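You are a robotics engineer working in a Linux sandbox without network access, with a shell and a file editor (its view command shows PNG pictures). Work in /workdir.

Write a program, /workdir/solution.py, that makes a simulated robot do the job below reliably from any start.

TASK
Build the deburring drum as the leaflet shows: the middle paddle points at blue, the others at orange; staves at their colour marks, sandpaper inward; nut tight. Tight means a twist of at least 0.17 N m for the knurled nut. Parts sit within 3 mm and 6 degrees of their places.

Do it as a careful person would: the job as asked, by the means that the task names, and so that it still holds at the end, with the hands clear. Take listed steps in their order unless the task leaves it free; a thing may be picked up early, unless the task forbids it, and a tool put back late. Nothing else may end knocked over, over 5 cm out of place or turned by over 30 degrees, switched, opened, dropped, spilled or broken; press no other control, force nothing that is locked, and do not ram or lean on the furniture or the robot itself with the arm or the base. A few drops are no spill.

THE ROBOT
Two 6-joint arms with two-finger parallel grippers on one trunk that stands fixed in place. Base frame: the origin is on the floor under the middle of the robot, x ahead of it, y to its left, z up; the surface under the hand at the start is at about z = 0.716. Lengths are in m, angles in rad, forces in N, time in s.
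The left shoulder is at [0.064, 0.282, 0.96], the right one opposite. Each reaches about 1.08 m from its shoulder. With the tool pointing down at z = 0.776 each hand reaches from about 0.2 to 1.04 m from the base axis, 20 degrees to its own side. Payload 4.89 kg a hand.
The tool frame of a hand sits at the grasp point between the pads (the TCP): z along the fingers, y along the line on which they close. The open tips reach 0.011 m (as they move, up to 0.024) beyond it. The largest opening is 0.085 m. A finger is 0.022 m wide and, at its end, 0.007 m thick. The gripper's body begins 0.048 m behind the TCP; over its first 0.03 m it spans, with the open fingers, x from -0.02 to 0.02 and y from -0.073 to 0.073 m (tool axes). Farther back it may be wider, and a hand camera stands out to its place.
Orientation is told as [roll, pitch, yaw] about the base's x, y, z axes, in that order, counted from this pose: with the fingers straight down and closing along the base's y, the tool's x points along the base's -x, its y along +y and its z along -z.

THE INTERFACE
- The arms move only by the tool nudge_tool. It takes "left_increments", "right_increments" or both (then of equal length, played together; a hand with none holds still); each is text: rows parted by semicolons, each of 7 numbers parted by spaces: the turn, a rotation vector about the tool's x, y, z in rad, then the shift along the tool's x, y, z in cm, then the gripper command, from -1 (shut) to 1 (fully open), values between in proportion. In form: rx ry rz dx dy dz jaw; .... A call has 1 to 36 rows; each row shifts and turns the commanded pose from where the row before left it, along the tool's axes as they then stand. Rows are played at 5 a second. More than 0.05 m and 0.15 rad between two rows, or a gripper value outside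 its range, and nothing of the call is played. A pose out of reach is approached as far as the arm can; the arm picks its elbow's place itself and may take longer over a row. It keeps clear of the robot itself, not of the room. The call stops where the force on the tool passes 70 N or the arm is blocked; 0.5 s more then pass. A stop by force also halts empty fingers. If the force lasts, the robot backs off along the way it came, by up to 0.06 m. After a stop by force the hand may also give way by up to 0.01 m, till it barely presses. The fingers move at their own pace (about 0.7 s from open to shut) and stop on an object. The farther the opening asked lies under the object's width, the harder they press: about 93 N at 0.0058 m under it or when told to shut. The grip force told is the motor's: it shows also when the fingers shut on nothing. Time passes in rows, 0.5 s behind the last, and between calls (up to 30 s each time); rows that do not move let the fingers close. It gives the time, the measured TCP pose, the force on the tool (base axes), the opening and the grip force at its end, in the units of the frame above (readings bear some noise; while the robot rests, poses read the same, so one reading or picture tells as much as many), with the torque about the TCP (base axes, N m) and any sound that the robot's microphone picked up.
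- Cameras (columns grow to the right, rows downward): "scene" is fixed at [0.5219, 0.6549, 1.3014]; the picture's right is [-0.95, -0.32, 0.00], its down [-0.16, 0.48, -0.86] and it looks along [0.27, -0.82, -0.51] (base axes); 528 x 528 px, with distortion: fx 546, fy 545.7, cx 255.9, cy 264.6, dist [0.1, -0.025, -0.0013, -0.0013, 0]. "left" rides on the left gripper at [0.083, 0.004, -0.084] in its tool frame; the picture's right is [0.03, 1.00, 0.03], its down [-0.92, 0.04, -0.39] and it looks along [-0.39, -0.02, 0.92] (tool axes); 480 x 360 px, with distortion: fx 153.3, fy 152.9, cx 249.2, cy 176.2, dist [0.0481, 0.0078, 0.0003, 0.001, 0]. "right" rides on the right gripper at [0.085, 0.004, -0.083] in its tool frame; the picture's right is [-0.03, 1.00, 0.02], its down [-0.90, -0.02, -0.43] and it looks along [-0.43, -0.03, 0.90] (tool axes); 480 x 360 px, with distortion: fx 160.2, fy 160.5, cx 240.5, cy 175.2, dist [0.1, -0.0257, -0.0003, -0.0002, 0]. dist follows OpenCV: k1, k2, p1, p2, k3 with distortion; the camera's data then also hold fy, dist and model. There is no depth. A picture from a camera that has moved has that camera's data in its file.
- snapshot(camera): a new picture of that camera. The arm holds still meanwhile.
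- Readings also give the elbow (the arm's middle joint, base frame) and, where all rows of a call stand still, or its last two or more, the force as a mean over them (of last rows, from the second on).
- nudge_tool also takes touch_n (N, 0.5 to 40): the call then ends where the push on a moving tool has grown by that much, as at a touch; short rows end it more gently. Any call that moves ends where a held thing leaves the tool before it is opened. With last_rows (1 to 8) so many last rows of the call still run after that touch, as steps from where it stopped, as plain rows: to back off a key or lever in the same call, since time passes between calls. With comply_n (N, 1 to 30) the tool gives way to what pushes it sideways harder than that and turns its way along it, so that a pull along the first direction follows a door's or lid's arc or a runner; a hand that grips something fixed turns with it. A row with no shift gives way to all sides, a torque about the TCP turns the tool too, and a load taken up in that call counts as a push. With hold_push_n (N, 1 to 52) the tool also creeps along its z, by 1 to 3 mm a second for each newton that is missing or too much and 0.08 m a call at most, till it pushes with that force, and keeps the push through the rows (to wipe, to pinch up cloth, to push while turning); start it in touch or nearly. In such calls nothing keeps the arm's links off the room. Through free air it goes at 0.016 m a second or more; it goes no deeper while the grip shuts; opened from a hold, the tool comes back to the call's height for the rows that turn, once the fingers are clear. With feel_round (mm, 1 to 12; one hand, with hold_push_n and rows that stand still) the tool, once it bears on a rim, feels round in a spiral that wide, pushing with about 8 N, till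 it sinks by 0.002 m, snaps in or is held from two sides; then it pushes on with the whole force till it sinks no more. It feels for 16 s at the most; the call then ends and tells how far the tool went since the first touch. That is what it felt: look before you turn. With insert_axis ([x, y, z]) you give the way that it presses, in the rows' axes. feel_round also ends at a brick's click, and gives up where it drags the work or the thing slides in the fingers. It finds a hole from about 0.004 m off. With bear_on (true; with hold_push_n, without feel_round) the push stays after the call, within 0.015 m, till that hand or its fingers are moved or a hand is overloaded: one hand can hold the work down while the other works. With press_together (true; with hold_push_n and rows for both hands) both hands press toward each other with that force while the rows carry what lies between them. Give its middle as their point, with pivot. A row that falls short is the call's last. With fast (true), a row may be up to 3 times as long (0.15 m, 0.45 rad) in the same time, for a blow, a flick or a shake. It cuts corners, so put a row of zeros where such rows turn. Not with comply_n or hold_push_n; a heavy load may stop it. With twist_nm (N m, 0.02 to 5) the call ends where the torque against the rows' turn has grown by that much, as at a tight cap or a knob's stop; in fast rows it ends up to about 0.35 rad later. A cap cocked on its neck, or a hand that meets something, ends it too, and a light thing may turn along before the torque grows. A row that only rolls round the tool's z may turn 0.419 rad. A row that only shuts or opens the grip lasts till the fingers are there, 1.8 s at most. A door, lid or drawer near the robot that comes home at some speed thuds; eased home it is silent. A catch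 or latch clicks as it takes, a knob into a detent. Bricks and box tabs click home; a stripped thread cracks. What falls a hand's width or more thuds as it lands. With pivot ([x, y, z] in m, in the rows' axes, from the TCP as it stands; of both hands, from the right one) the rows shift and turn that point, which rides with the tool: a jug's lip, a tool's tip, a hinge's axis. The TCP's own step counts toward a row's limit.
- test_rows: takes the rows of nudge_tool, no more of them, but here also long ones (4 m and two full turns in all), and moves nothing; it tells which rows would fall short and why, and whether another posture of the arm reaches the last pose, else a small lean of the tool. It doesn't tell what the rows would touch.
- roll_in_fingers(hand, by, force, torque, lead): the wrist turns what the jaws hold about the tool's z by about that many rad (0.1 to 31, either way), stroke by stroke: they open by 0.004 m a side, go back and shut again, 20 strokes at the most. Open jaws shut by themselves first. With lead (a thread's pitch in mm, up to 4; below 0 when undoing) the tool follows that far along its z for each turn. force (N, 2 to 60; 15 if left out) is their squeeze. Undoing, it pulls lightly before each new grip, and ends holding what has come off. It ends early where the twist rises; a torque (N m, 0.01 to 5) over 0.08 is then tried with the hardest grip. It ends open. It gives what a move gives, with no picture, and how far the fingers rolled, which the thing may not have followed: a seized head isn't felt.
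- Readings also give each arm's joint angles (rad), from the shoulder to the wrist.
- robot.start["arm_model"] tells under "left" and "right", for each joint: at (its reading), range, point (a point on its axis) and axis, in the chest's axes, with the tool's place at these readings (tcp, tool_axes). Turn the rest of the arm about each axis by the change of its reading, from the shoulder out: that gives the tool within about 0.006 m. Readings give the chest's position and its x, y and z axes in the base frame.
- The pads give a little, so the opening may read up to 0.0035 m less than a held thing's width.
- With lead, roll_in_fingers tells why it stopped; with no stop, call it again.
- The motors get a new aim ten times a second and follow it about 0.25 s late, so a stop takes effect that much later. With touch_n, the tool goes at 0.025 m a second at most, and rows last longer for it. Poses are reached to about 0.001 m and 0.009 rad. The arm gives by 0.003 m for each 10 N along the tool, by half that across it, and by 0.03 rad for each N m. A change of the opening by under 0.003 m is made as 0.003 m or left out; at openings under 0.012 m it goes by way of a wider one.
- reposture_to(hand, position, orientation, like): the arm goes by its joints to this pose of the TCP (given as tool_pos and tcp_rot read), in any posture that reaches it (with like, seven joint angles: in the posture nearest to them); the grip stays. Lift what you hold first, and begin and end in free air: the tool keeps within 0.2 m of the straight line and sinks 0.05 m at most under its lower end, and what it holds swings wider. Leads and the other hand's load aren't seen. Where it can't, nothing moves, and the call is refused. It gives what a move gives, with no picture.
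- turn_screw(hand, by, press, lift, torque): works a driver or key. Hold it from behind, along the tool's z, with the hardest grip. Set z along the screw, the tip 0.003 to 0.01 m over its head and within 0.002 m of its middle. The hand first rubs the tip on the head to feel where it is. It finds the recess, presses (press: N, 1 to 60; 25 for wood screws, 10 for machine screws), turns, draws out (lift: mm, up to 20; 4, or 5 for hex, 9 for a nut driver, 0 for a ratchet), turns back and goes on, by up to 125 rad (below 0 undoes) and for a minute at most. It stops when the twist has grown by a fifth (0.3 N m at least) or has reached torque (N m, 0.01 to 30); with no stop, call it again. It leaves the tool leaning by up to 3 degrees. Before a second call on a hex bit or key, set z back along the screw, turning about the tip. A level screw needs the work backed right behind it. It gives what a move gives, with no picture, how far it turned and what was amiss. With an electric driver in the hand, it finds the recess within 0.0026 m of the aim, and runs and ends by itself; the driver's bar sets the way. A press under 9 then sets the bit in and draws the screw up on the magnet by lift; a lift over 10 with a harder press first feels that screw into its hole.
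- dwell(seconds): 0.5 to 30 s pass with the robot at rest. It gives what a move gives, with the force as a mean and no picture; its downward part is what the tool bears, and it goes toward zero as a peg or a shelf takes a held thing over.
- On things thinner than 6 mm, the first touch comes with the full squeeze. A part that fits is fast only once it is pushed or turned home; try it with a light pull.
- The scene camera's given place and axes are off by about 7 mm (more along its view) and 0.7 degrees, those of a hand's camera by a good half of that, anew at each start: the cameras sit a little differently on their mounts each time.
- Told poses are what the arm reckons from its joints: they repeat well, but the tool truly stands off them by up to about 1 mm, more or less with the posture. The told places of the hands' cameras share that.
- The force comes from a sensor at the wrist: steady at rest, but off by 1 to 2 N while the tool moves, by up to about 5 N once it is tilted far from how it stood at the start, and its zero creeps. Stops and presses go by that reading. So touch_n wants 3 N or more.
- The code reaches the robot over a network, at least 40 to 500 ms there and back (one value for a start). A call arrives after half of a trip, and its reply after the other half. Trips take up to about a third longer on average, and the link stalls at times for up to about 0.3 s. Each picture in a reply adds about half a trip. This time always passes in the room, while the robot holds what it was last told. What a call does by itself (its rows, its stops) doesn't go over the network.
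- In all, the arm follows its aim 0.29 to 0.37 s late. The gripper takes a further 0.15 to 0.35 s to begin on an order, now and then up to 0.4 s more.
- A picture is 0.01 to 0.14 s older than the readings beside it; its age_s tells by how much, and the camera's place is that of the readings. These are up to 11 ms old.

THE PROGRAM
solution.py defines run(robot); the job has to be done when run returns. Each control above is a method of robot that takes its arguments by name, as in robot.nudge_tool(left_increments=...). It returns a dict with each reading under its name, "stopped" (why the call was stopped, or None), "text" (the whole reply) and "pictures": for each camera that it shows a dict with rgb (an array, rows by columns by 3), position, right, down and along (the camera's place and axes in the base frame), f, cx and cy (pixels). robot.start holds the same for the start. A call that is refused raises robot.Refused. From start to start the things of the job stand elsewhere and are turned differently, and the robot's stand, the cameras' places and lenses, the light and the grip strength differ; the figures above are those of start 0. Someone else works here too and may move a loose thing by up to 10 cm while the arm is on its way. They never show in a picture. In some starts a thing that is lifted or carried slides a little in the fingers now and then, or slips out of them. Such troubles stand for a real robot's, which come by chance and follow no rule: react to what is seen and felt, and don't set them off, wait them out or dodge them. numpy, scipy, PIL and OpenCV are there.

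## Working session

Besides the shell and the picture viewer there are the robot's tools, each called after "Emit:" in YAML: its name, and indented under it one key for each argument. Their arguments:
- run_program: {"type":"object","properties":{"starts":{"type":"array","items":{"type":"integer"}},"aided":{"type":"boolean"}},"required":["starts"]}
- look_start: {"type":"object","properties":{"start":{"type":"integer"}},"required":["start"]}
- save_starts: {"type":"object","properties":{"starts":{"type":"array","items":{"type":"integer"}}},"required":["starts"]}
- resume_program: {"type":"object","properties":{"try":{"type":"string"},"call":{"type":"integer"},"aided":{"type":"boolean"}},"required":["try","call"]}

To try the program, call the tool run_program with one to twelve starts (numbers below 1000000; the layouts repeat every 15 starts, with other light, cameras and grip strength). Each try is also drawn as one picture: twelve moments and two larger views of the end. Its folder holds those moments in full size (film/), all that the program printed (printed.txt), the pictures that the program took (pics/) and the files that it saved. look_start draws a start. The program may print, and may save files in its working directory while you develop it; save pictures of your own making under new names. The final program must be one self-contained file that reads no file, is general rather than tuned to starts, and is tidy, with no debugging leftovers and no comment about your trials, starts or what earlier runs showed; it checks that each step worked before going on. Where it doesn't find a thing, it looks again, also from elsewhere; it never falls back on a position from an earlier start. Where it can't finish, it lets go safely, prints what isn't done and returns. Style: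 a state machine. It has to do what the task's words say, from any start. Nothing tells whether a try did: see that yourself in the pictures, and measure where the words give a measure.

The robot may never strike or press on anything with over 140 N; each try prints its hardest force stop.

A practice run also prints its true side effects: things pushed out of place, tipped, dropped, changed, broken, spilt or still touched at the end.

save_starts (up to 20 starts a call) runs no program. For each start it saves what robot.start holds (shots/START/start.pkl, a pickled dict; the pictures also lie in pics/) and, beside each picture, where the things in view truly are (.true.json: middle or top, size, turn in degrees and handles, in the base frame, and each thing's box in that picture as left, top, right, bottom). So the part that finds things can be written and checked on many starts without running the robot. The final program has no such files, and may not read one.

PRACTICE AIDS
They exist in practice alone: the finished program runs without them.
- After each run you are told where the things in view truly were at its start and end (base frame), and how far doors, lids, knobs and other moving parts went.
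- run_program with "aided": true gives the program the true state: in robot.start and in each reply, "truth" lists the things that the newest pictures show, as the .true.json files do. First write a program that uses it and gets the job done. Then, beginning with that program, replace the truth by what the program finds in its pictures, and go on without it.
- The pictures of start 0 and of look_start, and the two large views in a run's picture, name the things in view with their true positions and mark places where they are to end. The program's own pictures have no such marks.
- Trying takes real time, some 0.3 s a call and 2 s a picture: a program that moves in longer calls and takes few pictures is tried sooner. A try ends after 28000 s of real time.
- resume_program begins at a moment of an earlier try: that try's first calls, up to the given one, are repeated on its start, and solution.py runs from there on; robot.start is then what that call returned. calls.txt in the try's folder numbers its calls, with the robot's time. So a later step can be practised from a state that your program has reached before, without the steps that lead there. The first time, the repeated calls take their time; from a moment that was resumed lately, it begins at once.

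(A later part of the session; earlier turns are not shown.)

```bash
cd /workdir && sed -n 1,330p src/j_job.py
```

```text
# ------------------------------------------------------------------ the job

class State(enum.Enum):
    SURVEY = enum.auto()
    CALIBRATE = enum.auto()
    FIND = enum.auto()
    READ_STAVES = enum.auto()
    CHOOSE = enum.auto()
    APPROACH = enum.auto()
    GRASP = enum.auto()
    CARRY = enum.auto()
    INSERT = enum.auto()
    RELEASE = enum.auto()
    CHECK = enum.auto()
    TIGHTEN = enum.auto()
    CHECK_NUT = enum.auto()
    RECOVER = enum.auto()
    SEEK = enum.auto()
    LEAVE = enum.auto()
    DONE = enum.auto()


MOST_TROUBLES, MOST_MOVES, MOST_TRIES, MOST_STROKES = 7, 45, 3, 24
ABOVE_PARTS, ABOVE_STAVES = 0.19, 0.125
LOOKOUTS = [(0.88, 0.13), (0.88, -0.13), (0.8, -0.35), (0.62, -0.15), (0.65, 0.15), (0.85, 0.38), (1.0, 0.0)]
NUDGE, PUSH, HOLD_DOWN = 10, 12, 24
SNUG, TIGHT = 0.07, 0.25
PAST_THE_RIM = {PADDLE: 0.014, STAVE: 0.009, DISC: 0.005, BEARING: 0.01, PULLEY: 0.008, NUT: 0.004}
MOST_OFFSET, MOST_TURN = 0.004, 3.5 * DEG


def standoff(tool):
    """The pose from which the camera has a clear view of where the fingers are at this pose."""
    return shift(z=0.03) @ tool @ shift(z=-0.03)


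class Job:
    """The state machine; each state is a method that returns the next state.

    `hold` is the tool's pose in the frame of the thing in the hand, or None while the hands are empty;
    `troubles` counts what has gone wrong since a part was last put on.
    """

    def __init__(self, robot):
        self.robot, self.bench = robot, Bench()
        self.arms = [Arm(robot, side) for side in SIDES]
        self.out = set(self.arms)
        self.views = [View(robot.start["pictures"][arm.side], arm.camera, arm.gap) for arm in self.arms]
        self.base = self.planner = self.move = self.hold = None
        self.steps, self.dropped, self.base_sited, self.nut_tight = [], set(), False, False
        self.troubles = self.moves = 0

    def run(self):
        """Steps through the states. A fit or a plan that finds nothing to work on counts as a trouble too."""
        state = State.SURVEY
        while state is not State.DONE:
            try:
                dbg_state(self, state)  #DBG
                state = getattr(self, state.name.lower())()
            except (Trouble, self.robot.Refused, ValueError, IndexError) as trouble:
                print(f"{state.name}: {trouble}")
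                dbg("TROUBLE", trouble)  #DBG
                self.troubles += 1
                if state is State.LEAVE:
                    break
                state = State.RECOVER if self.troubles < MOST_TROUBLES else State.LEAVE
        self.report()

    # Helpers

    def use(self, arm):
        """Sends the other arm out of the way."""
        for other in self.out - {arm}:
            other.travel(other.rest, self.bench.terrain(floor=ABOVE_PARTS))
        self.out = {arm}

    def nearest_arm(self, position):
        return min(self.arms, key=lambda arm: length(position - arm.linkage.root) - 0.1 * (arm in self.out))

    def look_at(self, arm, target, distance, slant=(0, 0), roll=None):
        """Takes a picture of a place; a hand that holds something does so itself."""
        arm = arm if self.hold is None else self.move.arm
        self.use(arm)
        terrain = self.bench.terrain(floor=ABOVE_PARTS if self.base not in self.bench.things else ABOVE_STAVES)
        arm.travel(arm.viewpoint(terrain, target, distance, slant, roll), terrain)
        self.views.append(self.past_load(arm.look()))
        if self.planner is None:
            self.bench.clutter.carve(self.views[-1], [])
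        return self.views[-1]

    def past_load(self, view):
        """The view without what the held thing covers."""
        if self.hold is None:
            return view
        self.move.thing.put(view.tool @ inverse(self.hold))
        return view.behind([body for thing in self.bench.group(self.move.thing) for body in thing.bodies()])

    def open_seats(self):
        """The seats that are still empty, step by step."""
        steps = [[seat for seat in step if seat.part is None] for step in self.steps]
        return [step for step in steps if step]

    def locate(self, thing, view, spread=ON_THE_BENCH):
        """Fits a loose thing to a new view; raises Trouble if it isn't about where it was."""
        if not self.bench.still_there(thing, [view], spread):
            raise Trouble(f"the {thing} is not where it was")

    def measure_hold(self, view, drops, spread):
        """Fits the thing in the hand, which may have turned and sunk by any of the `drops`, to a view.

        How far it has sunk shows too weakly to be kept; that is left to touch.
        """
        thing, group, scene = self.move.thing, self.bench.group(self.move.thing), self.bench.things
        expected, fits = view.tool @ inverse(self.hold), []
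        for swept in (False, True):
            thing.put(expected)
            if swept:
                sweep([view], group, scene, vector(z=-drops), thing.kind.slips if spread[5] else [0])
            sunk = expected[2, 3] - thing.position[2]
            share = refine([view], group, scene, spread, pose(thing.pose[:3, :3], self.move.pinched(thing.pose)))
            fits.append((share - 0.08 * swept, shift(z=sunk) @ thing.pose))
        share, where = max(fits, key=lambda fit: fit[0])
        thing.put(where if share > 0.4 else expected)
        dbg_fit(self, "held", view, [thing], share, expected)  #DBG
        self.hold = inverse(thing.pose) @ view.tool

    def target(self):
        """The tool pose at which the held thing sits in its seat."""
        move = self.move
        return move.seat.pose @ move.left @ inverse(move.taken) @ self.hold

    def peek(self, holder, view):
        """A view of the holder: this one, or one from a little aside if the held thing hides too much."""
        def shown(motion):
            return len(Outline(view.moved(motion), self.bench.group(holder), self.bench.things).points)

        if shown(np.eye(4)) >= 60:
            return view
        arm, hover = self.move.arm, self.move.arm.aim
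        asides = shift(*np.vstack([regular(0.07, 12), regular(0.12, 12)]).T) @ shift(z=0.01)
        lift = arm.lift_needed(self.bench.terrain().roomy, asides @ hover, np.vstack([arm.skin(arm.gap), arm.load]))
        arm.slide(max(asides[(arm.slack(asides @ hover) > 0) & (lift < 0)], key=shown, default=np.eye(4)) @ hover)
        view = self.past_load(arm.look())
        arm.slide(hover)
        return view

    def lower(self, touch=NUDGE):
        """Feels straight down and returns how far above its target the hand stops."""
        arm, goal, depth = self.move.arm, self.target(), self.move.depth
        high = arm.aim[2, 3] - goal[2, 3]
        heights = np.minimum([high, depth + 0.012, max(depth - 0.026, 0.012), 0.012, -0.012], high)
        stops = shift(z=heights - high) @ arm.aim
        arm.follow([leg for k, step in enumerate((0.005, 0.0015, 0.004, 0.0012))
                    for leg in paced(stops[k:k + 2], step)], touch_n=touch)
        dbg("try high %.1f" % ((arm.tool[2, 3] - goal[2, 3]) / MM), (arm.tool - goal)[:2, 3] / MM, arm.force)  #DBG
        return arm.tool[2, 3] - goal[2, 3]

    def line_up(self, aside=0.0):
        """Moves the held thing level till it is over its seat, or this far outward of that."""
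        arm, goal = self.move.arm, self.target()
        outward = -self.move.seat.pose[:2, 1] if self.move.thing.kind is STAVE else goal[:2, 1]
        arm.slide(shift(*aside * outward, arm.aim[2, 3] - goal[2, 3]) @ goal, 0.003)

    def sound_out(self):
        """Touches the rim beside the opening with the held thing, to learn how far it has sunk in the fingers."""
        arm = self.move.arm
        clear = shift(z=self.move.depth + 0.018) @ self.target()
        arm.slide(shift(z=clear[2, 3] - arm.aim[2, 3]) @ arm.aim, 0.004)
        self.line_up(0.009)
        sunk = self.lower(TOUCH) - self.move.depth
        dbg("NOTE sunk %.1f" % (sunk / MM))  #DBG
        arm.slide(shift(z=clear[2, 3] - arm.aim[2, 3]) @ arm.aim, 0.004)
        self.hold = self.hold @ shift(*np.clip(sunk, 0, 0.015) * clear[2, :3])
        self.line_up()

    def let_go(self):
        arm = self.move.arm
        self.hold, self.bench.held, arm.load = None, None, np.zeros((0, 3))
        arm.grip(max(arm.gap, self.move.grasp.width) + GAP_TO_LEAVE)

    def back_off(self, arm):
        """Lifts the open hand off a part and looks down at it."""
        arm.slide(shift(z=0.025) @ arm.aim, 0.005)
        arm.slide(arm.within_reach(shift(z=[0.03]) @ arm.aim)[0], 0.01)
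        return arm.look()

    def inspect(self, seat, view):
        """Measures how a part sits in its seat on the base and notes whether that will do."""
        where = self.bench.measure_seated(seat.part, view)
        off = inverse(seat.pose) @ where
        seat.askew = length(off[:3, 3]) > MOST_OFFSET or length(rotvec(off)) > MOST_TURN
        if seat.askew:
            seat.part.put(seat.local @ off, seat.holder)
            dbg("NOTE askew", seat.name)  #DBG

    def close_in(self, thing):
        """Looks from all round at the likeliest place of a dropped thing and tells whether it is found."""
        for attempt, distance in enumerate((0.26, 0.2, 0.2)):
            spot = thing.middle if attempt else vector(*thing.middle[:2], self.bench.height + 0.03)
            self.views = []
            for slant in (*carry(turn(z=attempt + self.troubles), regular(0.27, 3)), np.zeros(3)):
                self.look_at(self.nearest_arm(spot), spot, distance, slant[:2])
            dbg_seek(self, thing, self.views)  #DBG
            share = self.bench.search_fallen(thing, self.views)
            dbg_fit(self, "NOTE fallen", self.views[-1], [thing], share, thing.pose)  #DBG
            if attempt and share > FITS and (thing.kind is not STAVE or self.tell_faces(thing)):
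                return True
        return False

    def tell_faces(self, stave):
        """Finds the sandpaper on a dropped stave, with a look at each face if need be."""
        for slant in 0.6 * stave.pose[:2, 1] * [[1], [-1]]:
            if self.bench.read_stave(stave, self.views) < 6:
                self.look_at(self.nearest_arm(stave.middle), stave.middle, 0.2, slant)
        return self.bench.read_stave(stave, self.views) > 2

    # States

    def survey(self):
        """Finds the base from high above."""
        self.bench.stock, self.bench.missing, self.base = [], [], None
        self.bench.carve(self.views)
        self.views = [] if self.troubles else self.views
        for x, y in LOOKOUTS:
            arm = self.arms[y < 0]
            self.look_at(arm, vector(x, y, self.bench.height), 0.38, (-0.2, 0), 2.6 * arm.outward)
            self.base = self.bench.spot_base(self.views)
            if self.base:
                self.bench.stock = [self.base]
                return State.CALIBRATE
        raise Trouble("the base is nowhere to be seen")

    def calibrate(self):
        """Looks at the base from all round with both cameras."""
        middle = self.base.position + PLATE_TOP * MM * UP
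        for arm in self.arms:
            ahead = unit((middle - arm.linkage.root)[:2])
            aside = arm.outward * ahead @ [[0, 1], [-1, 0]]
            for x, y, distance, slant, roll in (
                    (0, 0.18, 0.34, 0.2 * aside, 2.4), (0, 0, 0.27, 0.55 * aside, 1.3), (0, 0, 0.25, -0.65 * ahead, 0),
                    (0, 0, 0.27, -0.5 * aside - 0.1 * ahead, -1.3), (0, 0, 0.26, 0.1 * ahead, -2.6),
                    (-0.1, 0.2, 0.27, -0.3 * ahead, -1.5)):
                self.look_at(arm, middle + (x, arm.outward * y, 0), distance, slant, arm.outward * roll)
        self.bench.calibrate_on_base(self.base, self.views)
        self.bench.expect_parts()
        self.steps = leaflet(self.base)
        return State.FIND

    def find(self):
        """Finds the loose parts, with more pictures if some are missing."""
        bench = self.bench
        for x, y in LOOKOUTS:
            top_view = TopView(self.views, bench.height)
            if all([bench.search(thing, top_view) for thing in list(bench.missing)]):
                return State.CHOOSE if self.planner else State.READ_STAVES
            self.look_at(self.arms[y < 0], vector(x, y, bench.height), 0.28)
        raise Trouble("not found: " + ", ".join(map(str, bench.missing)))

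    def read_staves(self):
        """Looks at the staves from both sides to tell their colours and sandpaper faces."""
        bench, rack = self.bench, self.bench.all(RACK)[0]
        middle = rack.position + 0.07 * UP
        for slant in ((0, 0.55), (0, -0.55), (0.3, 0.45), (-0.3, -0.45), (-0.3, 0.45), (0.3, -0.45)):
            self.locate(rack, self.look_at(self.nearest_arm(middle), middle, 0.22, rack.pose[:2, :2] @ slant))
            sureness = min([bench.read_stave(stave, self.views) for stave in bench.all(STAVE)])
            if sureness > 3 and sum(stave.colour == "blue" for stave in bench.all(STAVE)) == 3:
                bench.calibrate(self.views)
                bench.carve(self.views)
                self.planner = Planner(bench, self.arms)
                return State.CHOOSE
        raise Trouble("the staves' faces can't be told apart")

    def choose(self):
        """Plans the next move in the leaflet's order."""
        self.views, steps, self.moves = [], self.open_seats(), self.moves + 1
        if self.nut_tight or self.moves > MOST_MOVES:
            return State.LEAVE
        if not steps:
            return State.TIGHTEN
        if self.hold is not None:
            if self.move.thing is not self.base:
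                move = self.planner.onward_move(self.move, steps[0], self.troubles > 1)
                self.move = move if move.cost < np.inf else self.move
            return State.CARRY
        fallen = [thing for thing in self.dropped if thing.holder is None and thing is not self.base]
        move = self.planner.next_move(steps[0], [seat.part for seat in sum(self.steps, [])], fallen)
        if move.cost > OUT_OF_REACH or (steps[0][0].kind is STAVE and not self.base_sited):
            self.base_sited = steps[0][0].kind is not PADDLE
            move = self.planner.base_move(self.base, sum(steps, []), fallen) or move
        if move.cost > OUT_OF_REACH and move.thing is not self.base:
            raise Trouble(f"there is no way to put the {steps[0][0].name} on")
        self.move = move
        return State.APPROACH

    def approach(self):
        """Brings the open hand near the thing and looks where exactly it lies.

        If only this view keeps failing to show it, the other views are trusted.
        """
        move, arm, thing = self.move, self.move.arm, self.move.thing
        self.use(arm)
        arm.travel(standoff(thing.pose @ move.taken @ move.grasp.tool), self.bench.terrain(),
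                   move.grasp.width + GAP_TO_TAKE)
        if not self.bench.still_there(thing.holder or thing, [arm.look()]) and self.troubles < 3:
            raise Trouble(f"the {thing} is not where it was")
        return State.GRASP

    def grasp(self):
        """Closes the fingers on the thing, measures how it sits in them and lifts it."""
        move, arm, thing = self.move, self.move.arm, self.move.thing
        planned = move.taken @ move.grasp.tool
        goal = thing.pose @ planned
        above = goal @ shift(*0.025 * unit(goal[2, :3] * (1, 0, 1)))
        touched = arm.follow(paced([arm.aim, above], 0.005) + paced([above, goal], 0.003), touch_n=TOUCH)
        if touched and arm.tool[2, 3] > goal[2, 3] + 0.002:
            raise Trouble(f"the fingers met something above the {thing}")
        if not arm.holds(move.grasp.width):
            raise Trouble(f"the fingers did not close on the {thing}")
        self.hold, self.bench.held = planned @ shift(*(inverse(goal) @ arm.tool)[:3, 3] * (1, 0, 1)), thing
        self.measure_hold(arm.look(), np.zeros(1), move.grasp.spread)
        arm.load = carry(inverse(arm.tool), np.vstack(thing.bodies() + [thing.position]))
        arm.slide(shift(z=0.03) @ arm.aim, 0.006)
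        return State.CARRY

    def carry(self):
        """Takes the thing to just above its seat and looks at both."""
        move, arm, thing, holder = self.move, self.move.arm, self.move.thing, self.move.seat.holder
        above = 0.1 if thing.kind is STAVE else move.depth + 0.018
```

```bash
cd /workdir && sed -n 330,480p src/j_job.py
```

```text
        above = 0.1 if thing.kind is STAVE else move.depth + 0.018
        arm.travel(shift(z=above) @ self.target(), self.bench.terrain())
        view = arm.look()
        self.measure_hold(view, MM * np.arange(12), np.multiply(move.grasp.spread, [0.3] * 3 + [1] * 3))
        if holder:
            self.locate(holder, self.peek(holder, self.past_load(view)), (2 * MM, 2 * MM, 0.3 * MM, 0, 0, 3 * DEG))
        return State.INSERT

    def insert(self):
        """Lowers the thing by touch, feeling round for the opening where it catches."""
        move, arm, thing = self.move, self.move.arm, self.move.thing
        self.line_up()
        high, past_the_rim = self.lower(), PAST_THE_RIM[thing.kind] if move.seat.holder else 0.015
        if move.seat.holder and past_the_rim < high < 0.025:
            self.sound_out()
            high = self.lower()
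        for reach in (3, 3, 5):
            if move.seat.holder and high > past_the_rim:
                arm.press(PUSH, feel_round=reach, insert_axis=list(-arm.aim[2, :3]))
                dbg("felt", (arm.tool - self.target())[:3, 3] / MM, arm.force)  #DBG
                if not arm.holds(move.grasp.width):
                    raise Trouble(f"the {thing} slipped out of the fingers")
                high = self.lower()
        if not -0.008 < high <= past_the_rim:
            raise Trouble(f"the {thing} does not come to rest in its seat")
        return State.RELEASE

    def release(self):
        seat = self.move.seat
        self.move.thing.put(seat.local, seat.holder)
        seat.part, seat.tries = self.move.thing, seat.tries + 1
        self.let_go()
        return State.CHECK

    def check(self):
        """Looks whether the thing sits as it should, and has it put in anew if it doesn't."""
        seat, thing, view = self.move.seat, self.move.thing, self.back_off(self.move.arm)
        self.locate(seat.holder or thing, view)
        if seat.holder is self.base:
            self.troubles = 0
            self.inspect(seat, view)
        if seat.askew and seat.tries < MOST_TRIES:
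            move = self.planner.matched({thing: self.planner.takes(thing)}, [seat])[0]
            if move.cost < np.inf:
                self.move, seat.part = move, None
                return State.APPROACH
        return State.CHOOSE

    def tighten(self):
        """Runs the nut down stroke by stroke, then tightens it while pressing the base onto the bench.

        That push has to keep the base from turning along, but must not slide the fingers down onto the pulley.
        """
        width = grasps(NUT, self.base.size)[0].width
        arm = self.arms[self.planner.wrench_costs(self.base).argmin()]
        self.use(arm)
        arm.travel(standoff(arm.wound_up(nut_grip(self.base))), self.bench.terrain(), width + GAP_TO_TAKE)
        self.locate(self.base, arm.look())
        start, snug, push = arm.wound_up(nut_grip(self.base)), False, HOLD_DOWN
        if arm.slide(start, 0.004, touch_n=TOUCH):
            raise Trouble("the fingers met something above the nut")
        for stroke in range(MOST_STROKES):
            if not arm.holds(width):
                raise Trouble("the fingers did not close on the nut")
            if snug:
                stop, twist = arm.press(push, np.maximum(np.arange(-0.4, 1.2, 0.08), 0), twist_nm=TIGHT)
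                slid = start[2, 3] - arm.tool[2, 3] > 0.004
                self.nut_tight = "torque grew" in stop and not slid
                snug = slid or twist > 1.5 * SNUG
                dbg("stroke", stroke, push, stop[30:50], twist, arm.force, (arm.tool - start)[:3, 3] / MM)  #DBG
                push = np.clip(push - 4 if slid else push + 5 * snug, 14, 45)
            else:
                stop, _ = arm.press(TOUCH, np.arange(0, 2 * arm.linkage.most_roll - 0.3, 0.3), twist_nm=SNUG)
                snug = bool(stop) or stroke > MOST_STROKES / 2
            arm.grip(width + GAP_TO_TAKE)
            if self.nut_tight:
                return State.CHECK_NUT
            rolled = np.ptp(arm.linkage.posture(np.stack([start, arm.aim]))[:, 5])
            arm.play(start @ turn(z=np.linspace(rolled, 0, 17)))
        raise Trouble("the nut does not get tight")

    def check_nut(self):
        """Looks whether the nut has gone all the way down."""
        seat, view = self.steps[-1][0], self.back_off(next(iter(self.out)))
        seat.local = seat.part.local = shift(z=-NUT_TRAVEL) @ seat.local
        self.bench.fit(self.base, [view], 0.008)
        self.inspect(seat, view)
        return State.LEAVE

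    def recover(self):
        """Backs off, with the thing if it is still in the hand, and looks again where everything is."""
        if self.move is None:
            self.planner = None
            return State.SURVEY
        arm, thing, bench = next(iter(self.out)), self.move.thing, self.bench
        if self.hold is not None and not arm.holds(self.move.grasp.width):
            thing.put(arm.tool @ inverse(self.hold))
            bench.missing.append(thing)
            self.dropped.add(thing)
            self.let_go()
        elif self.hold is None and arm.jaws == 0:
            arm.grip(arm.gap + GAP_TO_LEAVE)
        self.views, spot = [], vector(*arm.tool[:2, 3], bench.height)
        self.look_at(arm, spot, 0.3)
        self.look_at(arm, spot, 0.25, (-0.5, 0))
        bench.review(self.views)
        dbg("missing", [str(thing) for thing in bench.missing])  #DBG
        return State.SEEK

    def seek(self):
        """Looks for what was dropped near where it fell."""
        for thing in self.dropped.intersection(self.bench.missing) - {self.base}:
            lost_at = thing.pose
            if self.close_in(thing):
                self.bench.missing.remove(thing)
                for view in self.views:
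                    self.bench.clutter.carve(view, self.bench.bodies())
            else:
                thing.put(lost_at)
                if thing.kind is STAVE:
                    raise Trouble(f"the dropped {thing} is nowhere to be seen")
        return State.FIND

    def leave(self):
        """Sets down what is still held and takes both hands away."""
        if self.hold is not None:
            arm = self.move.arm
            arm.slide(shift(z=self.bench.height - arm.aim[2, 3]) @ arm.aim, 0.003, touch_n=TOUCH)
            self.let_go()
        for arm in self.out:
            if arm.jaws == 0:
                arm.grip(arm.gap + GAP_TO_LEAVE)
        self.use(None)
        return State.DONE

    def report(self):
        seats = sum(self.steps, [])
        faults = [f"the {seat.name} is not on" for seat in seats if seat.part is None]
        faults += [f"the {seat.name} may sit off its place" for seat in seats if seat.part and seat.askew]
        faults += [] if self.nut_tight else ["the nut is not tight"]
        if not seats:
            print("Not done: nothing is built, because the parts were not found.")
        else:
            print("Not done: " + "; ".join(faults) + "." if faults else "The drum is built and its nut is tight.")


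def run(robot):
    robot = record(robot)  #DBG
    Job(robot).run()
    print(' ' * 3000)  #DBG
```

```bash
cd /workdir && cat src/i_plan.py
```

```text
# ---------------------------------------------------------------- planning

@dataclasses.dataclass(eq=False)
class Seat:
    """A place for a part: a pose on a holder at its middle size, or on the bench if there is no holder.

    `depth` is how far above the seat the part first meets what guides it in.
    """
    kind: Kind
    local: np.ndarray
    holder: Thing = None
    depth: float = 0.0
    colour: str = None
    name: str = ""
    part: Thing = None
    tries: int = 0
    askew: bool = False

    @property
    def pose(self):
        return self.local if self.holder is None else self.holder.seat(self.local)


GAP_TO_TAKE, GAP_TO_LEAVE = 0.014, 0.008
OUT_OF_REACH, RELAY, FALLEN = 50, 2.5, 4
SLOT_DEPTH = (PLATE_TOP - SLOT_FLOOR) * MM
NUT_TRAVEL = 7.5 * MM


def leaflet(base):
    """The steps of the leaflet in their order, each as the seats that it fills."""
    def on_spindle(kind, height, name, yaw=0):
        return [Seat(kind, shift(z=height * MM) @ turn(z=yaw * DEG), base, (SPINDLE_TOP - height) * MM, name=name)]

    def in_slots(colour, first):
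        slot = shift(SLOT_RADIUS * MM, 0, SLOT_FLOOR * MM) @ turn(z=90 * DEG)
        return [Seat(STAVE, turn(z=yaw * DEG) @ slot, base, SLOT_DEPTH, colour, colour + " stave")
                for yaw in range(first, 360, 120)]

    return [on_spindle(PADDLE, 20, "lower paddle"), on_spindle(PADDLE, 41, "middle paddle", yaw=60),
            on_spindle(PADDLE, 62, "upper paddle"), in_slots("orange", 0), in_slots("blue", 60),
            on_spindle(DISC, 85.5, "end disc"), on_spindle(BEARING, 113, "bearing"),
            on_spindle(PULLEY, 122, "pulley"), on_spindle(NUT, 146, "nut")]


def nut_grip(base):
    """Where the TCP is when the fingers turn the nut, clear of the pulley."""
    return base.position + (base.size * 0.144 + fingertip(0.03)) * UP


@dataclasses.dataclass(eq=False)
class Grasp:
    """The hand's pose in the frame of a part, the part's width there, and what speaks against it.

    `spread` is how far the part may sit off in the fingers, along and about its own axes.
    """
    tool: np.ndarray
    width: float
    cost: float
    spread: tuple


def pinch(yaw, lean, low, width, spread, offset=None, cost=0):
    """A grasp round a part's z axis, with the pads' lowest corner at height `low`.

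    That corner lies on the axis, unless `offset` tells where the middle of the fingertips does.
    """
    hand = leaning(0, lean * DEG)
    middle, corner = carry(hand, vector([0, -np.sign(lean) * HALF_PAD], 0, fingertip(width)))
    along = offset if offset is not None else (middle - corner)[0] * min(abs(lean) / 35, 1)
    tool = turn(z=yaw * DEG) @ shift(along - middle[0], 0, low - corner[2]) @ hand
    return Grasp(tool, width, cost + (lean / (60 if lean > 0 else 35)) ** 2, spread)


@functools.lru_cache(maxsize=None)
def grasps(kind, size):
    """The ways to take a part of this kind.

    Those that cost FALLEN are for a stave that lies flat, a part on its rim and an upturned paddle or nut.
    """
    mm, shifts = size * MM, (0.6 * MM, 0.6 * MM, 0.3 * MM)
    if kind is STAVE:
        by_faces = [pinch(yaw, side * lean, 70.5 * mm, 6 * mm, (0.5 * MM, 0, 0, 0, 0, 0), offset * MM)
                    for yaw in (0, 180) for side in (1, -1)
                    for lean, offset in ((20, 2), (25, 3), (30, 0), (38, -3), (46, -7))]
        by_edges = [pinch(yaw, side * lean, low * mm, 43 * mm, (0, 0.3 * MM, 0.5 * MM, 0.3 * DEG, 0, 0),
                          side * (HALF_PAD * abs(np.cos(lean * DEG)) - 2 * mm), FALLEN)
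                    for yaw in (90, 270) for side in (1, -1)
                    for lean, low in ((30, 62), (45, 62), (60, 62), (65, 35), (85, 62), (85, 35), (115, 56))]
        return by_faces + by_edges
    if kind is PADDLE:
        width, spread = 25.4 * mm, shifts + (0, 0, 4 * DEG)
        ways = [pinch(yaw, lean, (8.5 if abs(lean) > 30 else 12.5) * mm, width, spread)
                for yaw in (0, 60) for lean in (0, 20, -20, 35, -35, -42, 45, 52, 58, 64)]
    else:
        yaws, low, width = {BASE: ((30,), 108 * mm, 12 * mm), DISC: ((30,), 15.5 * mm, 29.4 * mm),
                            BEARING: ((0,), 1.8 * MM, 31.8 * mm), PULLEY: ((0, 20, 40), 2 * MM, 51 * mm),
                            NUT: ((0,), 4 * MM, 29.6 * mm)}[kind]
        spread = shifts + (0, 0, 0)
        ways = [pinch(yaw, lean, low, width, spread, cost=FALLEN * (lean > 45))
                for yaw in yaws for lean in (0, 15, -15, 30, -30, 45, -40) + (65, 80) * (kind is not BASE)]
    for lean in (52, 58, 64) if kind in (PADDLE, NUT) else ():
        ways.append(pinch(0, lean, (11 if kind is PADDLE else 2.5) * mm, width, spread, cost=FALLEN))
        ways[-1].tool = shift(z=size * kind.height) @ turn(x=np.pi) @ ways[-1].tool
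    return ways


def reach_cost(arm, tools):
    """What speaks against the arm's posture at each of the tool poses."""
    posture = arm.linkage.posture(tools)
    slack = arm.linkage.slack(posture)
    cost = (2 * np.exp(-abs(slack) / 0.012) + 0.2 * posture[..., 4] ** 2
            + ramp(abs(posture[..., 5]), arm.linkage.most_roll - 0.3, arm.linkage.most_roll))
    return np.where(slack > 0, cost, np.inf)


def pose_costs(arm, terrain, tools, gap, rise):
    """What speaks against each of the tool poses, from which the hand has to rise straight."""
    cost = np.maximum(reach_cost(arm, tools), reach_cost(arm, shift(z=rise) @ tools))
    near = np.isfinite(cost)
    if near.any():
        points = arm.hull(tools[near], arm.skin(gap))
        parts, clutter, easy = (lift_needed(heights, points)
                                for heights in (terrain.parts, terrain.clutter, terrain.easy))
        risk = 1.0 * (easy > 0) + (clutter > 0) * (2 + 200 * clutter)
        cost[near] += np.where((parts > 0) | (clutter > 0.04), np.inf, risk)
    return cost


@dataclasses.dataclass(eq=False)
class Move:
    """One part taken to one seat; `taken` and `left` are the part's symmetries at the two ends."""
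    cost: float
    arm: Arm = None
    thing: Thing = None
    seat: Seat = None
    grasp: Grasp = None
    taken: np.ndarray = None
    left: np.ndarray = None

    @property
    def depth(self):
        return self.thing.size * self.seat.depth

    def pinched(self, where):
        """The point between the fingertips when the thing is at this pose."""
        return (where @ self.taken @ self.grasp.tool @ shift(z=fingertip(self.grasp.width) - 0.004))[:3, 3]


def cheapest(moves):
    return min(moves, key=lambda move: move.cost, default=Move(np.inf))


class Planner:
    """Chooses the arm, the grasp and the seat for the next part."""

    def __init__(self, bench, arms):
        self.bench, self.arms = bench, arms
        self.area = cv2.convexHull(np.float32(np.vstack(bench.bodies())[:, :2]))

    def ends(self, thing, where, terrain, gap, rise):
        """Costs of holding a thing at a pose, by arm, grasp and symmetry."""
        ways = grasps(thing.kind, thing.size)
        tools = where @ thing.symmetries @ np.array([grasp.tool for grasp in ways])[:, None]
        widths, costs = np.array([grasp.width for grasp in ways]), np.zeros((len(self.arms),) + tools.shape[:2])
        for (index, arm), width in itertools.product(enumerate(self.arms), set(widths)):
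            costs[index, widths == width] = pose_costs(arm, terrain, tools[widths == width], width + gap, rise)
        return costs

    @staticmethod
    def awkwardness(thing):
        costs = np.array([grasp.cost for grasp in grasps(thing.kind, thing.size)])[:, None]
        return np.where(costs < FALLEN, costs, np.inf) if thing.holder else costs

    def takes(self, thing):
        terrain = self.bench.terrain(self.bench.group(thing))
        return self.ends(thing, thing.pose, terrain, GAP_TO_TAKE, 0.05) + self.awkwardness(thing)

    def leaves(self, thing, seat, terrain):
        rise = 0.1 if thing.kind is STAVE else seat.depth + 0.025
        return self.ends(thing, seat.pose, terrain, GAP_TO_LEAVE, rise)

    def wrench_costs(self, base):
        """What speaks against turning the nut, for each arm."""
        tools = shift(*nut_grip(base)) @ shift(z=[0, 0.03]) @ FINGERS_DOWN
        return np.array([reach_cost(arm, tools).max() for arm in self.arms])

    def joined(self, thing, seat, takes, leaves):
        total = takes.min(2) + leaves.min(2)
        best = np.unravel_index(total.argmin(), total.shape)
        taken, left = thing.symmetries[[takes[best].argmin(), leaves[best].argmin()]]
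        return Move(total[best], self.arms[best[0]], thing, seat, grasps(thing.kind, thing.size)[best[1]], taken, left)

    def matched(self, takes, seats):
        """The direct moves that together fill the seats best; `takes` holds the loose things' costs."""
        terrain, example = self.bench.terrain(takes if len(takes) == 1 else ()), next(iter(takes))
        leaves = [self.leaves(example, seat, terrain) for seat in seats]
        moves = [[self.joined(thing, seat, takes[thing], costs) if thing.colour == seat.colour else Move(np.inf)
                  for seat, costs in zip(seats, leaves)] for thing in takes]
        pairs = linear_sum_assignment([[min(move.cost, OUT_OF_REACH) for move in row] for row in moves])
        return [moves[row][column] for row, column in zip(*pairs)]

    def free_spots(self, thing, terrain, margin):
        """Places among the parts where the bench has room for a thing, and how much room is left."""
        free = (terrain.relief == 0) & (cv2.resize(self.bench.clutter.bench, terrain.relief.shape[::-1]) > 0)
        room = CELL * cv2.distanceTransform(np.uint8(free), cv2.DIST_L2, 5) - thing.size * thing.kind.radius
        spots = map_points(0.015).reshape(-1, 3) + self.bench.height * UP
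        spots = spots[map_value(room, spots) > margin]
        spots = spots[[cv2.pointPolygonTest(self.area, tuple(spot[:2]), True) > 0.015 for spot in spots]]
        return spots, map_value(room, spots)

    def bench_seats(self, thing, terrain, margin, ways):
        """Seats on free spots that both arms reach, for each of the ways in which the thing may lie."""
        spots, room = self.free_spots(thing, terrain, margin)
        far = np.max([length((spots - arm.linkage.root)[:, :2]) for arm in self.arms], 0)
        order = np.argsort(np.maximum(far, 0.84) - np.minimum(room - margin, 0.04)
                           + 0.05 * length(spots - thing.position))
        ways = ways @ shift(z=-thing.kind.height / 2)
        ways = thing.scaled(shift(z=-carry(ways, thing.kind.corners)[..., 2].min(1)) @ ways)
        return [Seat(thing.kind, shift(*spot) @ way) for spot in spots[order[:18:3]] for way in ways]

    def parking(self, thing, terrain):
        """Seats in which a thing can be put down for a while; an upturned one is stood on its side."""
        if thing.upturned:
            return self.bench_seats(thing, terrain, 0.02, turn(z=np.arange(0, 360, 30) * DEG) @ turn(y=-np.pi / 2))
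        if thing.kind is not STAVE:
            return self.bench_seats(thing, terrain, 0.01, turn(z=np.array([0, 90]) * DEG / thing.kind.folds))
        rack = self.bench.all(RACK)[0]
        others = [stave.position for stave in self.bench.all(STAVE) if stave is not thing]
        seats = [Seat(STAVE, slot @ turn(z=yaw), rack, SLOT_DEPTH) for slot in RACK_SLOTS for yaw in (0, np.pi)
                 if length(rack.seat(slot)[:3, 3] - others).min() > 0.01]
        yaw, roll = grid(np.arange(0, 180, 45) * DEG, [np.pi / 2, -np.pi / 2])
        return seats + ([] if thing.holder else self.bench_seats(thing, terrain, 0.04, turn(z=yaw) @ turn(x=roll)))

    def relay(self, thing, takes, seats):
        """The move to a parking place from which one or two new grasps get the thing to one of the seats."""
        terrain, awkwardness = self.bench.terrain([thing]), self.awkwardness(thing)
        stops = self.parking(thing, terrain)
        regrips = [self.ends(thing, stop.pose, terrain, GAP_TO_TAKE, 0.05) for stop in stops]
        arrivals = [np.maximum(costs, self.leaves(thing, stop, terrain)) for stop, costs in zip(stops, regrips)]
        direct, via = [self.leaves(thing, seat, terrain) for seat in seats], []
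        for _ in range(2):
            onward = np.min(direct + via, (0, 3))[..., None] + awkwardness
            via = [arrival + RELAY + min((regrip + onward).min(), OUT_OF_REACH)
                   for arrival, regrip in zip(arrivals, regrips)]
        return cheapest(self.joined(thing, stop, takes, costs) for stop, costs in zip(stops, via))

    def best_move(self, takes, seats):
        """The best move toward filling these seats, which belong to one step."""
        move = cheapest(self.matched(takes, seats))
        if move.cost > RELAY + 1.5:
            thing = min(takes, key=lambda thing: takes[thing].min())
            move = cheapest([move, self.relay(thing, takes[thing], seats)])
        return move

    def next_move(self, seats, placed, fallen):
        """The best move of a part that is not yet placed; what has fallen goes first if it can."""
        takes = {thing: self.takes(thing) for thing in self.bench.all(seats[0].kind)
                 if thing not in placed and thing.colour == seats[0].colour}
        move = cheapest(self.best_move({thing: takes[thing]}, seats) for thing in takes if thing in fallen)
        return move if move.cost < OUT_OF_REACH else self.best_move(takes, seats)

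    def onward_move(self, move, seats, must_regrip):
        """A new goal for the thing that is in the hand."""
        thing = move.thing
        takes = np.where([[[arm is move.arm and grasp is move.grasp and np.allclose(taken, move.taken)
                            for taken in thing.symmetries] for grasp in grasps(thing.kind, thing.size)]
                          for arm in self.arms], 0, np.inf)
        return self.relay(thing, takes, seats) if must_regrip else self.best_move({thing: takes}, seats)

    def base_move(self, base, seats, fallen):
        """The move that draws the base to where the staves and the nut can be put on, and away from what has fallen.

        None if it doesn't pay, or if the end disc covers the place where the spindle is gripped.
        """
        if all(seat.kind is not DISC for seat in seats):
            return None
        takes = {stave: self.takes(stave) for stave in self.bench.all(STAVE) if stave.holder not in (base, None)}
        slots = [seat for seat in seats if seat.kind is STAVE]
        home, terrain = base.pose, self.bench.terrain(self.bench.group(base))

        def outlook(spot):
            base.put(pose(home[:3, :3], spot))
            costs = [move.cost for move in (self.matched(takes, slots) if takes and slots else ())]
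            costs += [self.wrench_costs(base).min()] + [self.takes(thing).min() for thing in fallen]
            base.put(home)
            return np.minimum(costs, OUT_OF_REACH).sum()

        now, lifts, moves = outlook(base.position), self.takes(base), []
        spots, room = self.free_spots(base, terrain, 0.008)
        near = np.argsort(length(spots - base.position))[:160]
        for index in near[::len(near) // 50 + 1] if now > 1.3 * len(slots) + 2 else ():
            site = Seat(BASE, pose(home[:3, :3], spots[index]))
            same_turn = lifts + self.leaves(base, site, terrain)
            moves.append(self.joined(base, site, same_turn / 2, same_turn / 2))
            moves[-1].cost += (RELAY + outlook(spots[index]) + 25 * length(spots[index] - base.position)
                               + ramp(room[index], 0.02, 0.008))
        return cheapest(moves) if cheapest(moves).cost < now else None
```

View /workdir/runs/031_start101/film.png

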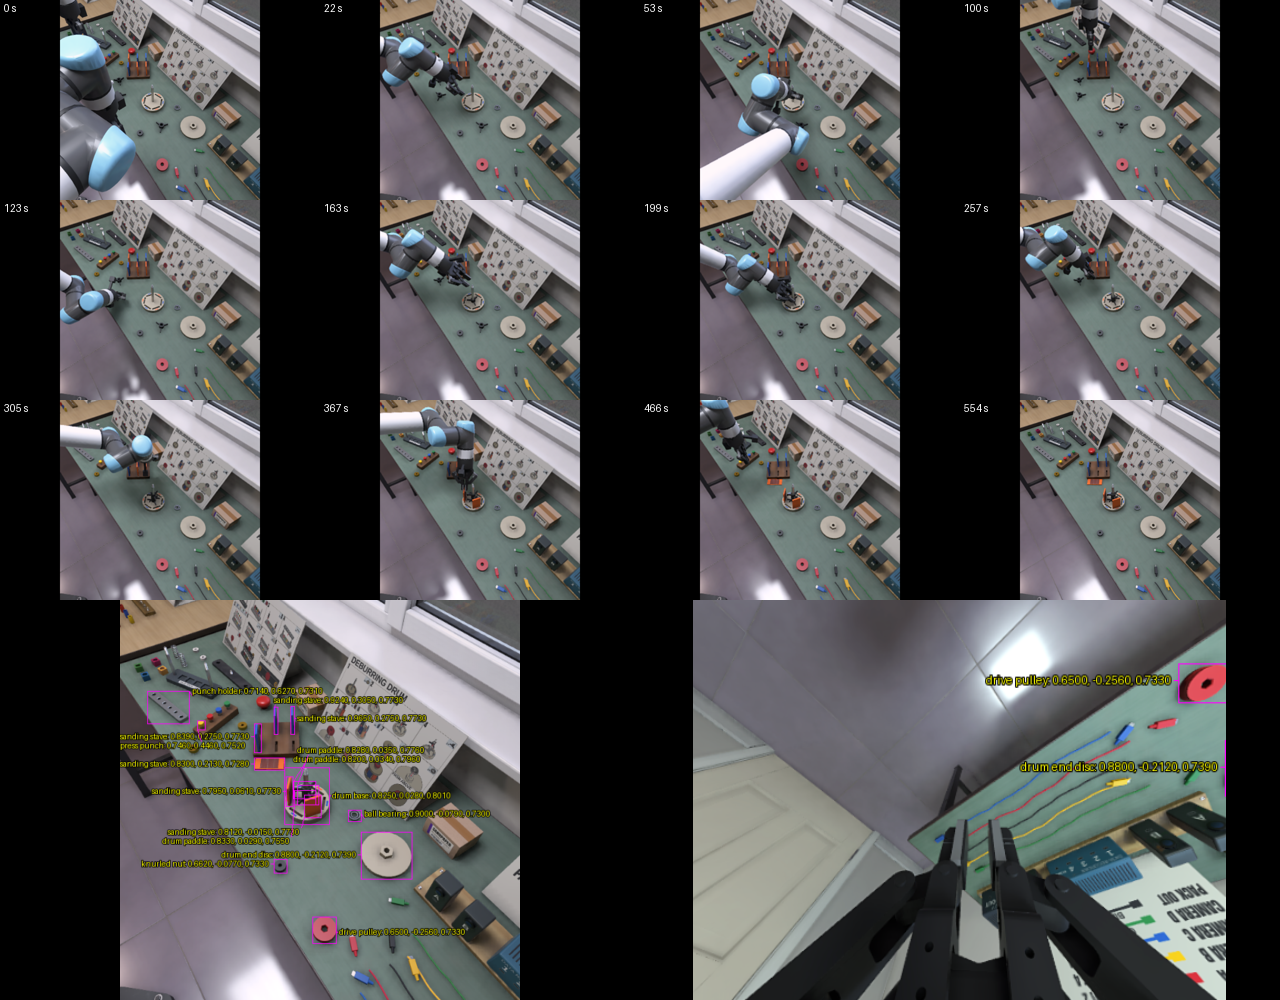

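```bash
cd /workdir && cat dev/rec.py dev/base.py dev/ed.py; ls runs/031_start107/pics | head -80 | tr '\n' ' '; ls runs/031_start101/pics | tail -30 | tr '\n' ' '
```

```text
# ---- development wrapper
import pickle as _pickle, time as _time, zlib as _zlib
np.set_printoptions(precision=3, suppress=True, linewidth=200)
class Recorder:
    def __init__(self, robot):
        self._r = robot; self.start = robot.start; self.Refused = robot.Refused; self.n = 0; self.last = robot.start; self.truth = robot.start.get('truth')
        self._f = open('log.pkl', 'wb'); self._dump('start', {}, robot.start)
    def _dump(self, name, kw, o):
        o = {k: v for k, v in o.items() if k != 'text' and (k != 'truth' or name in ('start', 'snapshot'))}
        _pickle.dump((name, kw, o), self._f); self._f.flush()
    def __getattr__(self, name):
        def call(**kw):
            o = getattr(self._r, name)(**kw); self.n += 1; self._dump(name, kw, o)
            if name == 'snapshot': self.truth = o.get('truth')
            else: self.last = o
            odd = {k: v for k, v in o.items() if k == 'heard' or 'first touch' in k or 'out of reach' in k or (k == 'stopped' and v and 'asked' not in v)}
            if odd: dbg('ODD', odd)
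            return o
        return call
REC = None
def dbg(*a):
    with open('dbg.txt', 'a') as f: print('[%d %.0f]' % (REC.n, REC.last.get('time', 0)), *a, file=f)
def record(robot):
    global REC
    REC = Recorder(robot); return REC
_NAMES = {'drum base': BASE, 'drum paddle': PADDLE, 'drum end disc': DISC, 'ball bearing': BEARING, 'drive pulley': PULLEY, 'knurled nut': NUT, 'sanding stave': STAVE, 'stave rack': RACK}
def _fmt(a): return '[' + ' '.join('%.1f' % x for x in a) + ']'
def _vs_truth(t):
    c = t.points(np.array([[.008 * (t.kind is PADDLE), 0, t.kind.corners[:, 2].max() / 2]]))[0]
    T = [x for x in REC.truth or [] if _NAMES.get(x['name']) is t.kind]
    if not T: return ''
    x = min(T, key=lambda x: length(x['centre'] - c)); yaw = (x['yaw'] + (180 if t.kind in (STAVE, RACK) else 90)) * DEG
    dy = wrap(yaw_of(t.pose) - yaw, 2 * np.pi / t.kind.folds)
    if t.kind is PADDLE: c = t.points(np.array([[0, 0, .0105]]))[0] + .008 * t.size * vector(np.cos(yaw), np.sin(yaw))
    return 'ERR ' + _fmt([*((c - x['centre']) / MM), dy / DEG * (t.kind.folds < 9)]) + (' tilt %s' % x['tilt'] if x['tilt'] else '')
_fits = None
def dbg_fit(job, tag, view, group, share, before):
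    global _fits
    t = group[0]; d = inverse(before) @ t.pose
    dbg(' ', tag, t, '%.2f' % share, _fmt([*((t.position - before[:3, 3]) / MM), *(rotvec(d) / DEG)]), _vs_truth(t))
    _fits = _fits or open('fits.pkl', 'wb')
    pack = lambda L: [(x.kind.name, x.pose, x.size) for x in L]
    _pickle.dump(dict(n=REC.n, tag=tag, share=share, before=before, group=pack(group), scene=pack([x for x in getattr(job, "bench", job).things if x not in group and length(x.position - t.position) > .004]), cam=(view.camera.error, view.camera.bloom)), _fits); _fits.flush()
def dbg_look(job, arm):
    if REC.truth is not None:
        arm.look(); dbg('   ', [(x['name'][-4:], x['yaw'], x['foot_top_z'][0]) for x in REC.truth if x['name'] in ('drum base', 'knurled nut', 'drive pulley')])
def dbg_state(job, state):
    global JOB, STATE
    JOB, STATE = job, state
    if state.name == 'APPROACH':
        m = job.move; z = m.grasp.tool[:3, 2]
        dbg('MOVE', m.thing, '->', m.seat.name, m.arm.side, 'lean', round(np.sign(m.grasp.tool[2, 0]) * np.arccos(np.clip(-z[2], -1, 1)) / DEG), 'cost %.1f' % m.cost, 'cpu %.0f' % _time.process_time())
    elif state.name not in ('GRASP', 'CARRY', 'INSERT', 'CHECK', 'CHOOSE'): dbg(state.name)
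_seeks = None
def dbg_seek(job, thing, views):
    global _seeks
    _seeks = _seeks or open('seeks.pkl', 'wb'); b = job.bench
    pack = lambda x: (x.kind.name, x.pose, x.size, x.colour)
    _pickle.dump(dict(n=REC.n, views=[v.told for v in views], thing=pack(thing), scene=[pack(x) for x in b.things], height=b.height, size=b.size, clutter=(b.clutter.heights, b.clutter.bench), cams={a.side: (a.camera.error, a.camera.bloom) for a in job.arms}), _seeks); _seeks.flush()
import glob,pickle,json,sys,time,os
for f in sorted(glob.glob('/workdir/src/*.py')): exec(compile(open(f).read(),f,'exec'))
np.set_printoptions(precision=3,suppress=True,linewidth=170)
def TT(r,side): return pose(Rotation.from_euler('xyz',r[side+'_tcp_rot']).as_matrix(),r[side+'_tool_pos'])@FINGERS_DOWN
def start_truth(s):
    T={}
    for f in glob.glob(f'/workdir/shots/{s}/pics/*.true.json'):
        for x in json.load(open(f))['things']: T[(x['name'],tuple(x['centre']))]=x
    return list(T.values())
def start_views(s):
    st=pickle.load(open(f'/workdir/shots/{s}/start.pkl','rb'))
    return [View(st['pictures'][d],Camera(st['pictures'][d],TT(st,d)),.085) for d in SIDES]
def montage(ims,cols,f='/workdir/v/a.png',sc=1):
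    ims=[np.clip(i if i.ndim==3 else np.dstack([i]*3),0,255).astype(np.uint8) for i in ims]
    h=max(i.shape[0] for i in ims);w=max(i.shape[1] for i in ims);W=np.zeros((h*((len(ims)+cols-1)//cols),w*cols,3),np.uint8)
    for k,i in enumerate(ims): W[k//cols*h:k//cols*h+i.shape[0],k%cols*w:k%cols*w+i.shape[1]]=i
    cv2.imwrite(f,cv2.resize(W,None,fx=sc,fy=sc,interpolation=cv2.INTER_AREA)[...,::-1])
def classpic(v):
    C={'bench':(0,110,0),'cream':(255,255,200),'dark':(90,90,90),'red':(255,0,0),'orange':(255,150,0),'blue':(0,0,255)}
    return sum(v.colours[k][...,None]*np.array(c) for k,c in C.items())*v.free[...,None]
def rundir(n): return sorted(glob.glob('/workdir/runs/%03d_*'%n))[0] if isinstance(n,int) else n
def readlog(n):
    f=open(rundir(n)+'/log.pkl','rb');L=[]
    while True:
        try:L.append(pickle.load(f))
        except Exception:return L
def logviews(n):
    L=readlog(n);st=last=L[0][2];cams={d:Camera(st['pictures'][d],TT(st,d)) for d in SIDES};V=[]
    for k,(name,kw,o) in enumerate(L):
        if 'left_tool_pos' in o:last=o
        for d in SIDES:
            if d in (o.get('pictures') or {}):
                v=View(o['pictures'][d],cams[d],last[d+'_grip_width']);v.truth=o.get('truth');v.side=d;v.gap=last[d+'_grip_width'];v.n=k;v.raw=o['pictures'][d]['rgb'];V.append(v)
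    return V
def label(im,t):
    im=np.ascontiguousarray(np.clip(im,0,255).astype(np.uint8));cv2.putText(im,str(t),(3,14),0,.5,(255,0,255),1,cv2.LINE_AA);return im
SURVEYS=sorted(glob.glob('/workdir/runs/01[56]_*'))
NAMES={'drum base':BASE,'drum paddle':PADDLE,'drum end disc':DISC,'ball bearing':BEARING,'drive pulley':PULLEY,'knurled nut':NUT,'sanding stave':STAVE,'stave rack':RACK}
def true_things(T,s=None):
    out=[]
    if s is None:
        b=[t for t in T if t['name']=='drum base'][0];s=(b['size'][0]/.122+b['size'][2]/.1543)/2
    for t in T:
        k=NAMES.get(t['name'])
        if k:
            yaw=(t['yaw']+(180 if k in(STAVE,RACK) else 90))*DEG
            p=shift(*t['centre'][:2],t['foot_top_z'][0])@turn(z=yaw)@shift(x=-.008*s*(k is PADDLE))
            out.append(Thing(k,p,s));out[-1].tilt=t['tilt']
    return out
def all_truth(V): return list({(t['name'],tuple(np.round(t['centre'],2))):t for v in V for t in v.truth}.values())
def overlay(v,groups,scene=(),half=60,px=480,centre=None,reach=1.5,pix=None):
    c=v.project(centre if centre is not None else np.vstack(groups[0][0].bodies()[:1]).mean(0));k=px/2/half;c=c if pix is None else pix
    M=np.array([[k,0,px/2-k*c[0]],[0,k,px/2-k*c[1]]]);im=cv2.warpAffine(np.asarray(getattr(v,'raw',v.rgb)).astype(np.uint8),M,(px,px),flags=cv2.INTER_CUBIC)
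    for g in groups:
        o=Outline(v,g,list(scene)).match(reach)
        for p,m,cl in zip(o.pixels,o.miss,o.clarity):
            q=M@np.r_[p,1];cv2.circle(im,(int(q[0]*16),int(q[1]*16)),20,(0,255,0) if cl>.25 and abs(m)<1 else (255,0,255),-1,cv2.LINE_AA,4)
    return im
def err(t,TR):
    u=min([x for x in TR if x.kind is t.kind],key=lambda x:length(x.position-t.position))
    return np.r_[(t.position-u.position)*1e3,wrap(yaw_of(t.pose)-yaw_of(u.pose),2*np.pi/t.kind.folds)/DEG].round(1)
def calibrated(d):
    V=logviews(d);TR=true_things(all_truth(V));b=[t for t in TR if t.kind is BASE][0];f=d+'/cal.pkl'
    if not os.path.exists(f):
        base=Thing(BASE,b.pose,b.size);O=[outline_of_base(v,base) for v in V[2:]];O=[o for s,o in O if s>.55]
        for o in O:o.lead=base
        c=Calibration([o.view for o in O],[base])
        for sp in (20,5,2,1,1):c.improve(O,sp)
        for r in (1.5,1,1):c.improve([Outline(o.view,[base],[]).match(r) for o in O],.7*r)
        pickle.dump((base.pose,base.size,[(v.camera.error,v.camera.bloom,v.sag) for v in V]),open(f,'wb'))
    p,s,E=pickle.load(open(f,'rb'))
    for v,e in zip(V,E):v.camera.error,v.camera.bloom,v.sag=e
    return V,TR,Thing(BASE,p,s)
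def full(d):
    V=logviews(d);T,s,E=pickle.load(open(d+'/full.pkl','rb'));B=Bench();K={k.name:k for k in NAMES.values()}
    for v,e in zip(V,E):v.camera.error,v.camera.bloom,v.sag=e
    for n,p,h in T:B.stock.append(Thing(K[n],p,s,holder=B.all(RACK)[0] if h else None))
    B.size,B.height=s,B.things[0].position[2];return V,B
def relief_pic(T):
    r=T.relief[150:560,230:730][::-1,::-1];return cv2.applyColorMap(np.uint8(np.sqrt(np.clip(r/.25,0,1))*255),cv2.COLORMAP_TURBO)[...,::-1]
def dbg(*a):pass
dbg_fit=dbg
def sub(p,*pairs):
    p='/workdir/src/'+p+'.py';s=open(p).read()
    for a,b in zip(pairs[::2],pairs[1::2]):
        if isinstance(a,tuple):
            i=s.index(a[0]);j=s.index(a[1],i) if a[1] else len(s);s=s[:i]+b+s[j:]
        else:
            assert a in s,(p,a); s=s.replace(a,b)
    open(p,'w').write(s)
000_left.json 000_left.png 000_right.json 000_right.png 000_scene.json 000_scene.png 004_left.json 004_left.png 006_left.json 006_left.png 009_left.json 009_left.png 011_left.json 011_left.png 014_left.json 014_left.png 017_left.json 017_left.png 019_left.json 019_left.png 023_right.json 023_right.png 026_right.json 026_right.png 029_right.json 029_right.png 032_right.json 032_right.png 034_right.json 034_right.png 037_right.json 037_right.png 041_left.json 041_left.png 044_left.json 044_left.png 046_left.json 046_left.png 049_left.json 049_left.png 051_left.json 051_left.png 054_left.json 054_left.png 056_left.json 056_left.png 060_right.json 060_right.png 063_right.json 063_right.png 065_right.json 065_right.png 068_right.json 068_right.png 070_right.json 070_right.png 073_right.json 073_right.png 077_left.json 077_left.png 080_left.json 080_left.png 082_left.json 082_left.png 084_left.json 084_left.png 087_left.json 087_left.png 089_left.json 089_left.png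 092_left.json 092_left.png 094_left.json 094_left.png 096_left.json 096_left.png 099_left.json 099_left.png 101_left.json 101_left.png 193_right.json 193_right.png 197_left.json 197_left.png 199_left.json 199_left.png 201_left.json 201_left.png 203_left.json 203_left.png 206_left.json 206_left.png 208_left.json 208_left.png 210_left.json 210_left.png 212_left.json 212_left.png 215_left.json 215_left.png 217_left.json 217_left.png 219_left.json 219_left.png 221_left.json 221_left.png 224_left.json 224_left.png 226_left.json 226_left.png 
```

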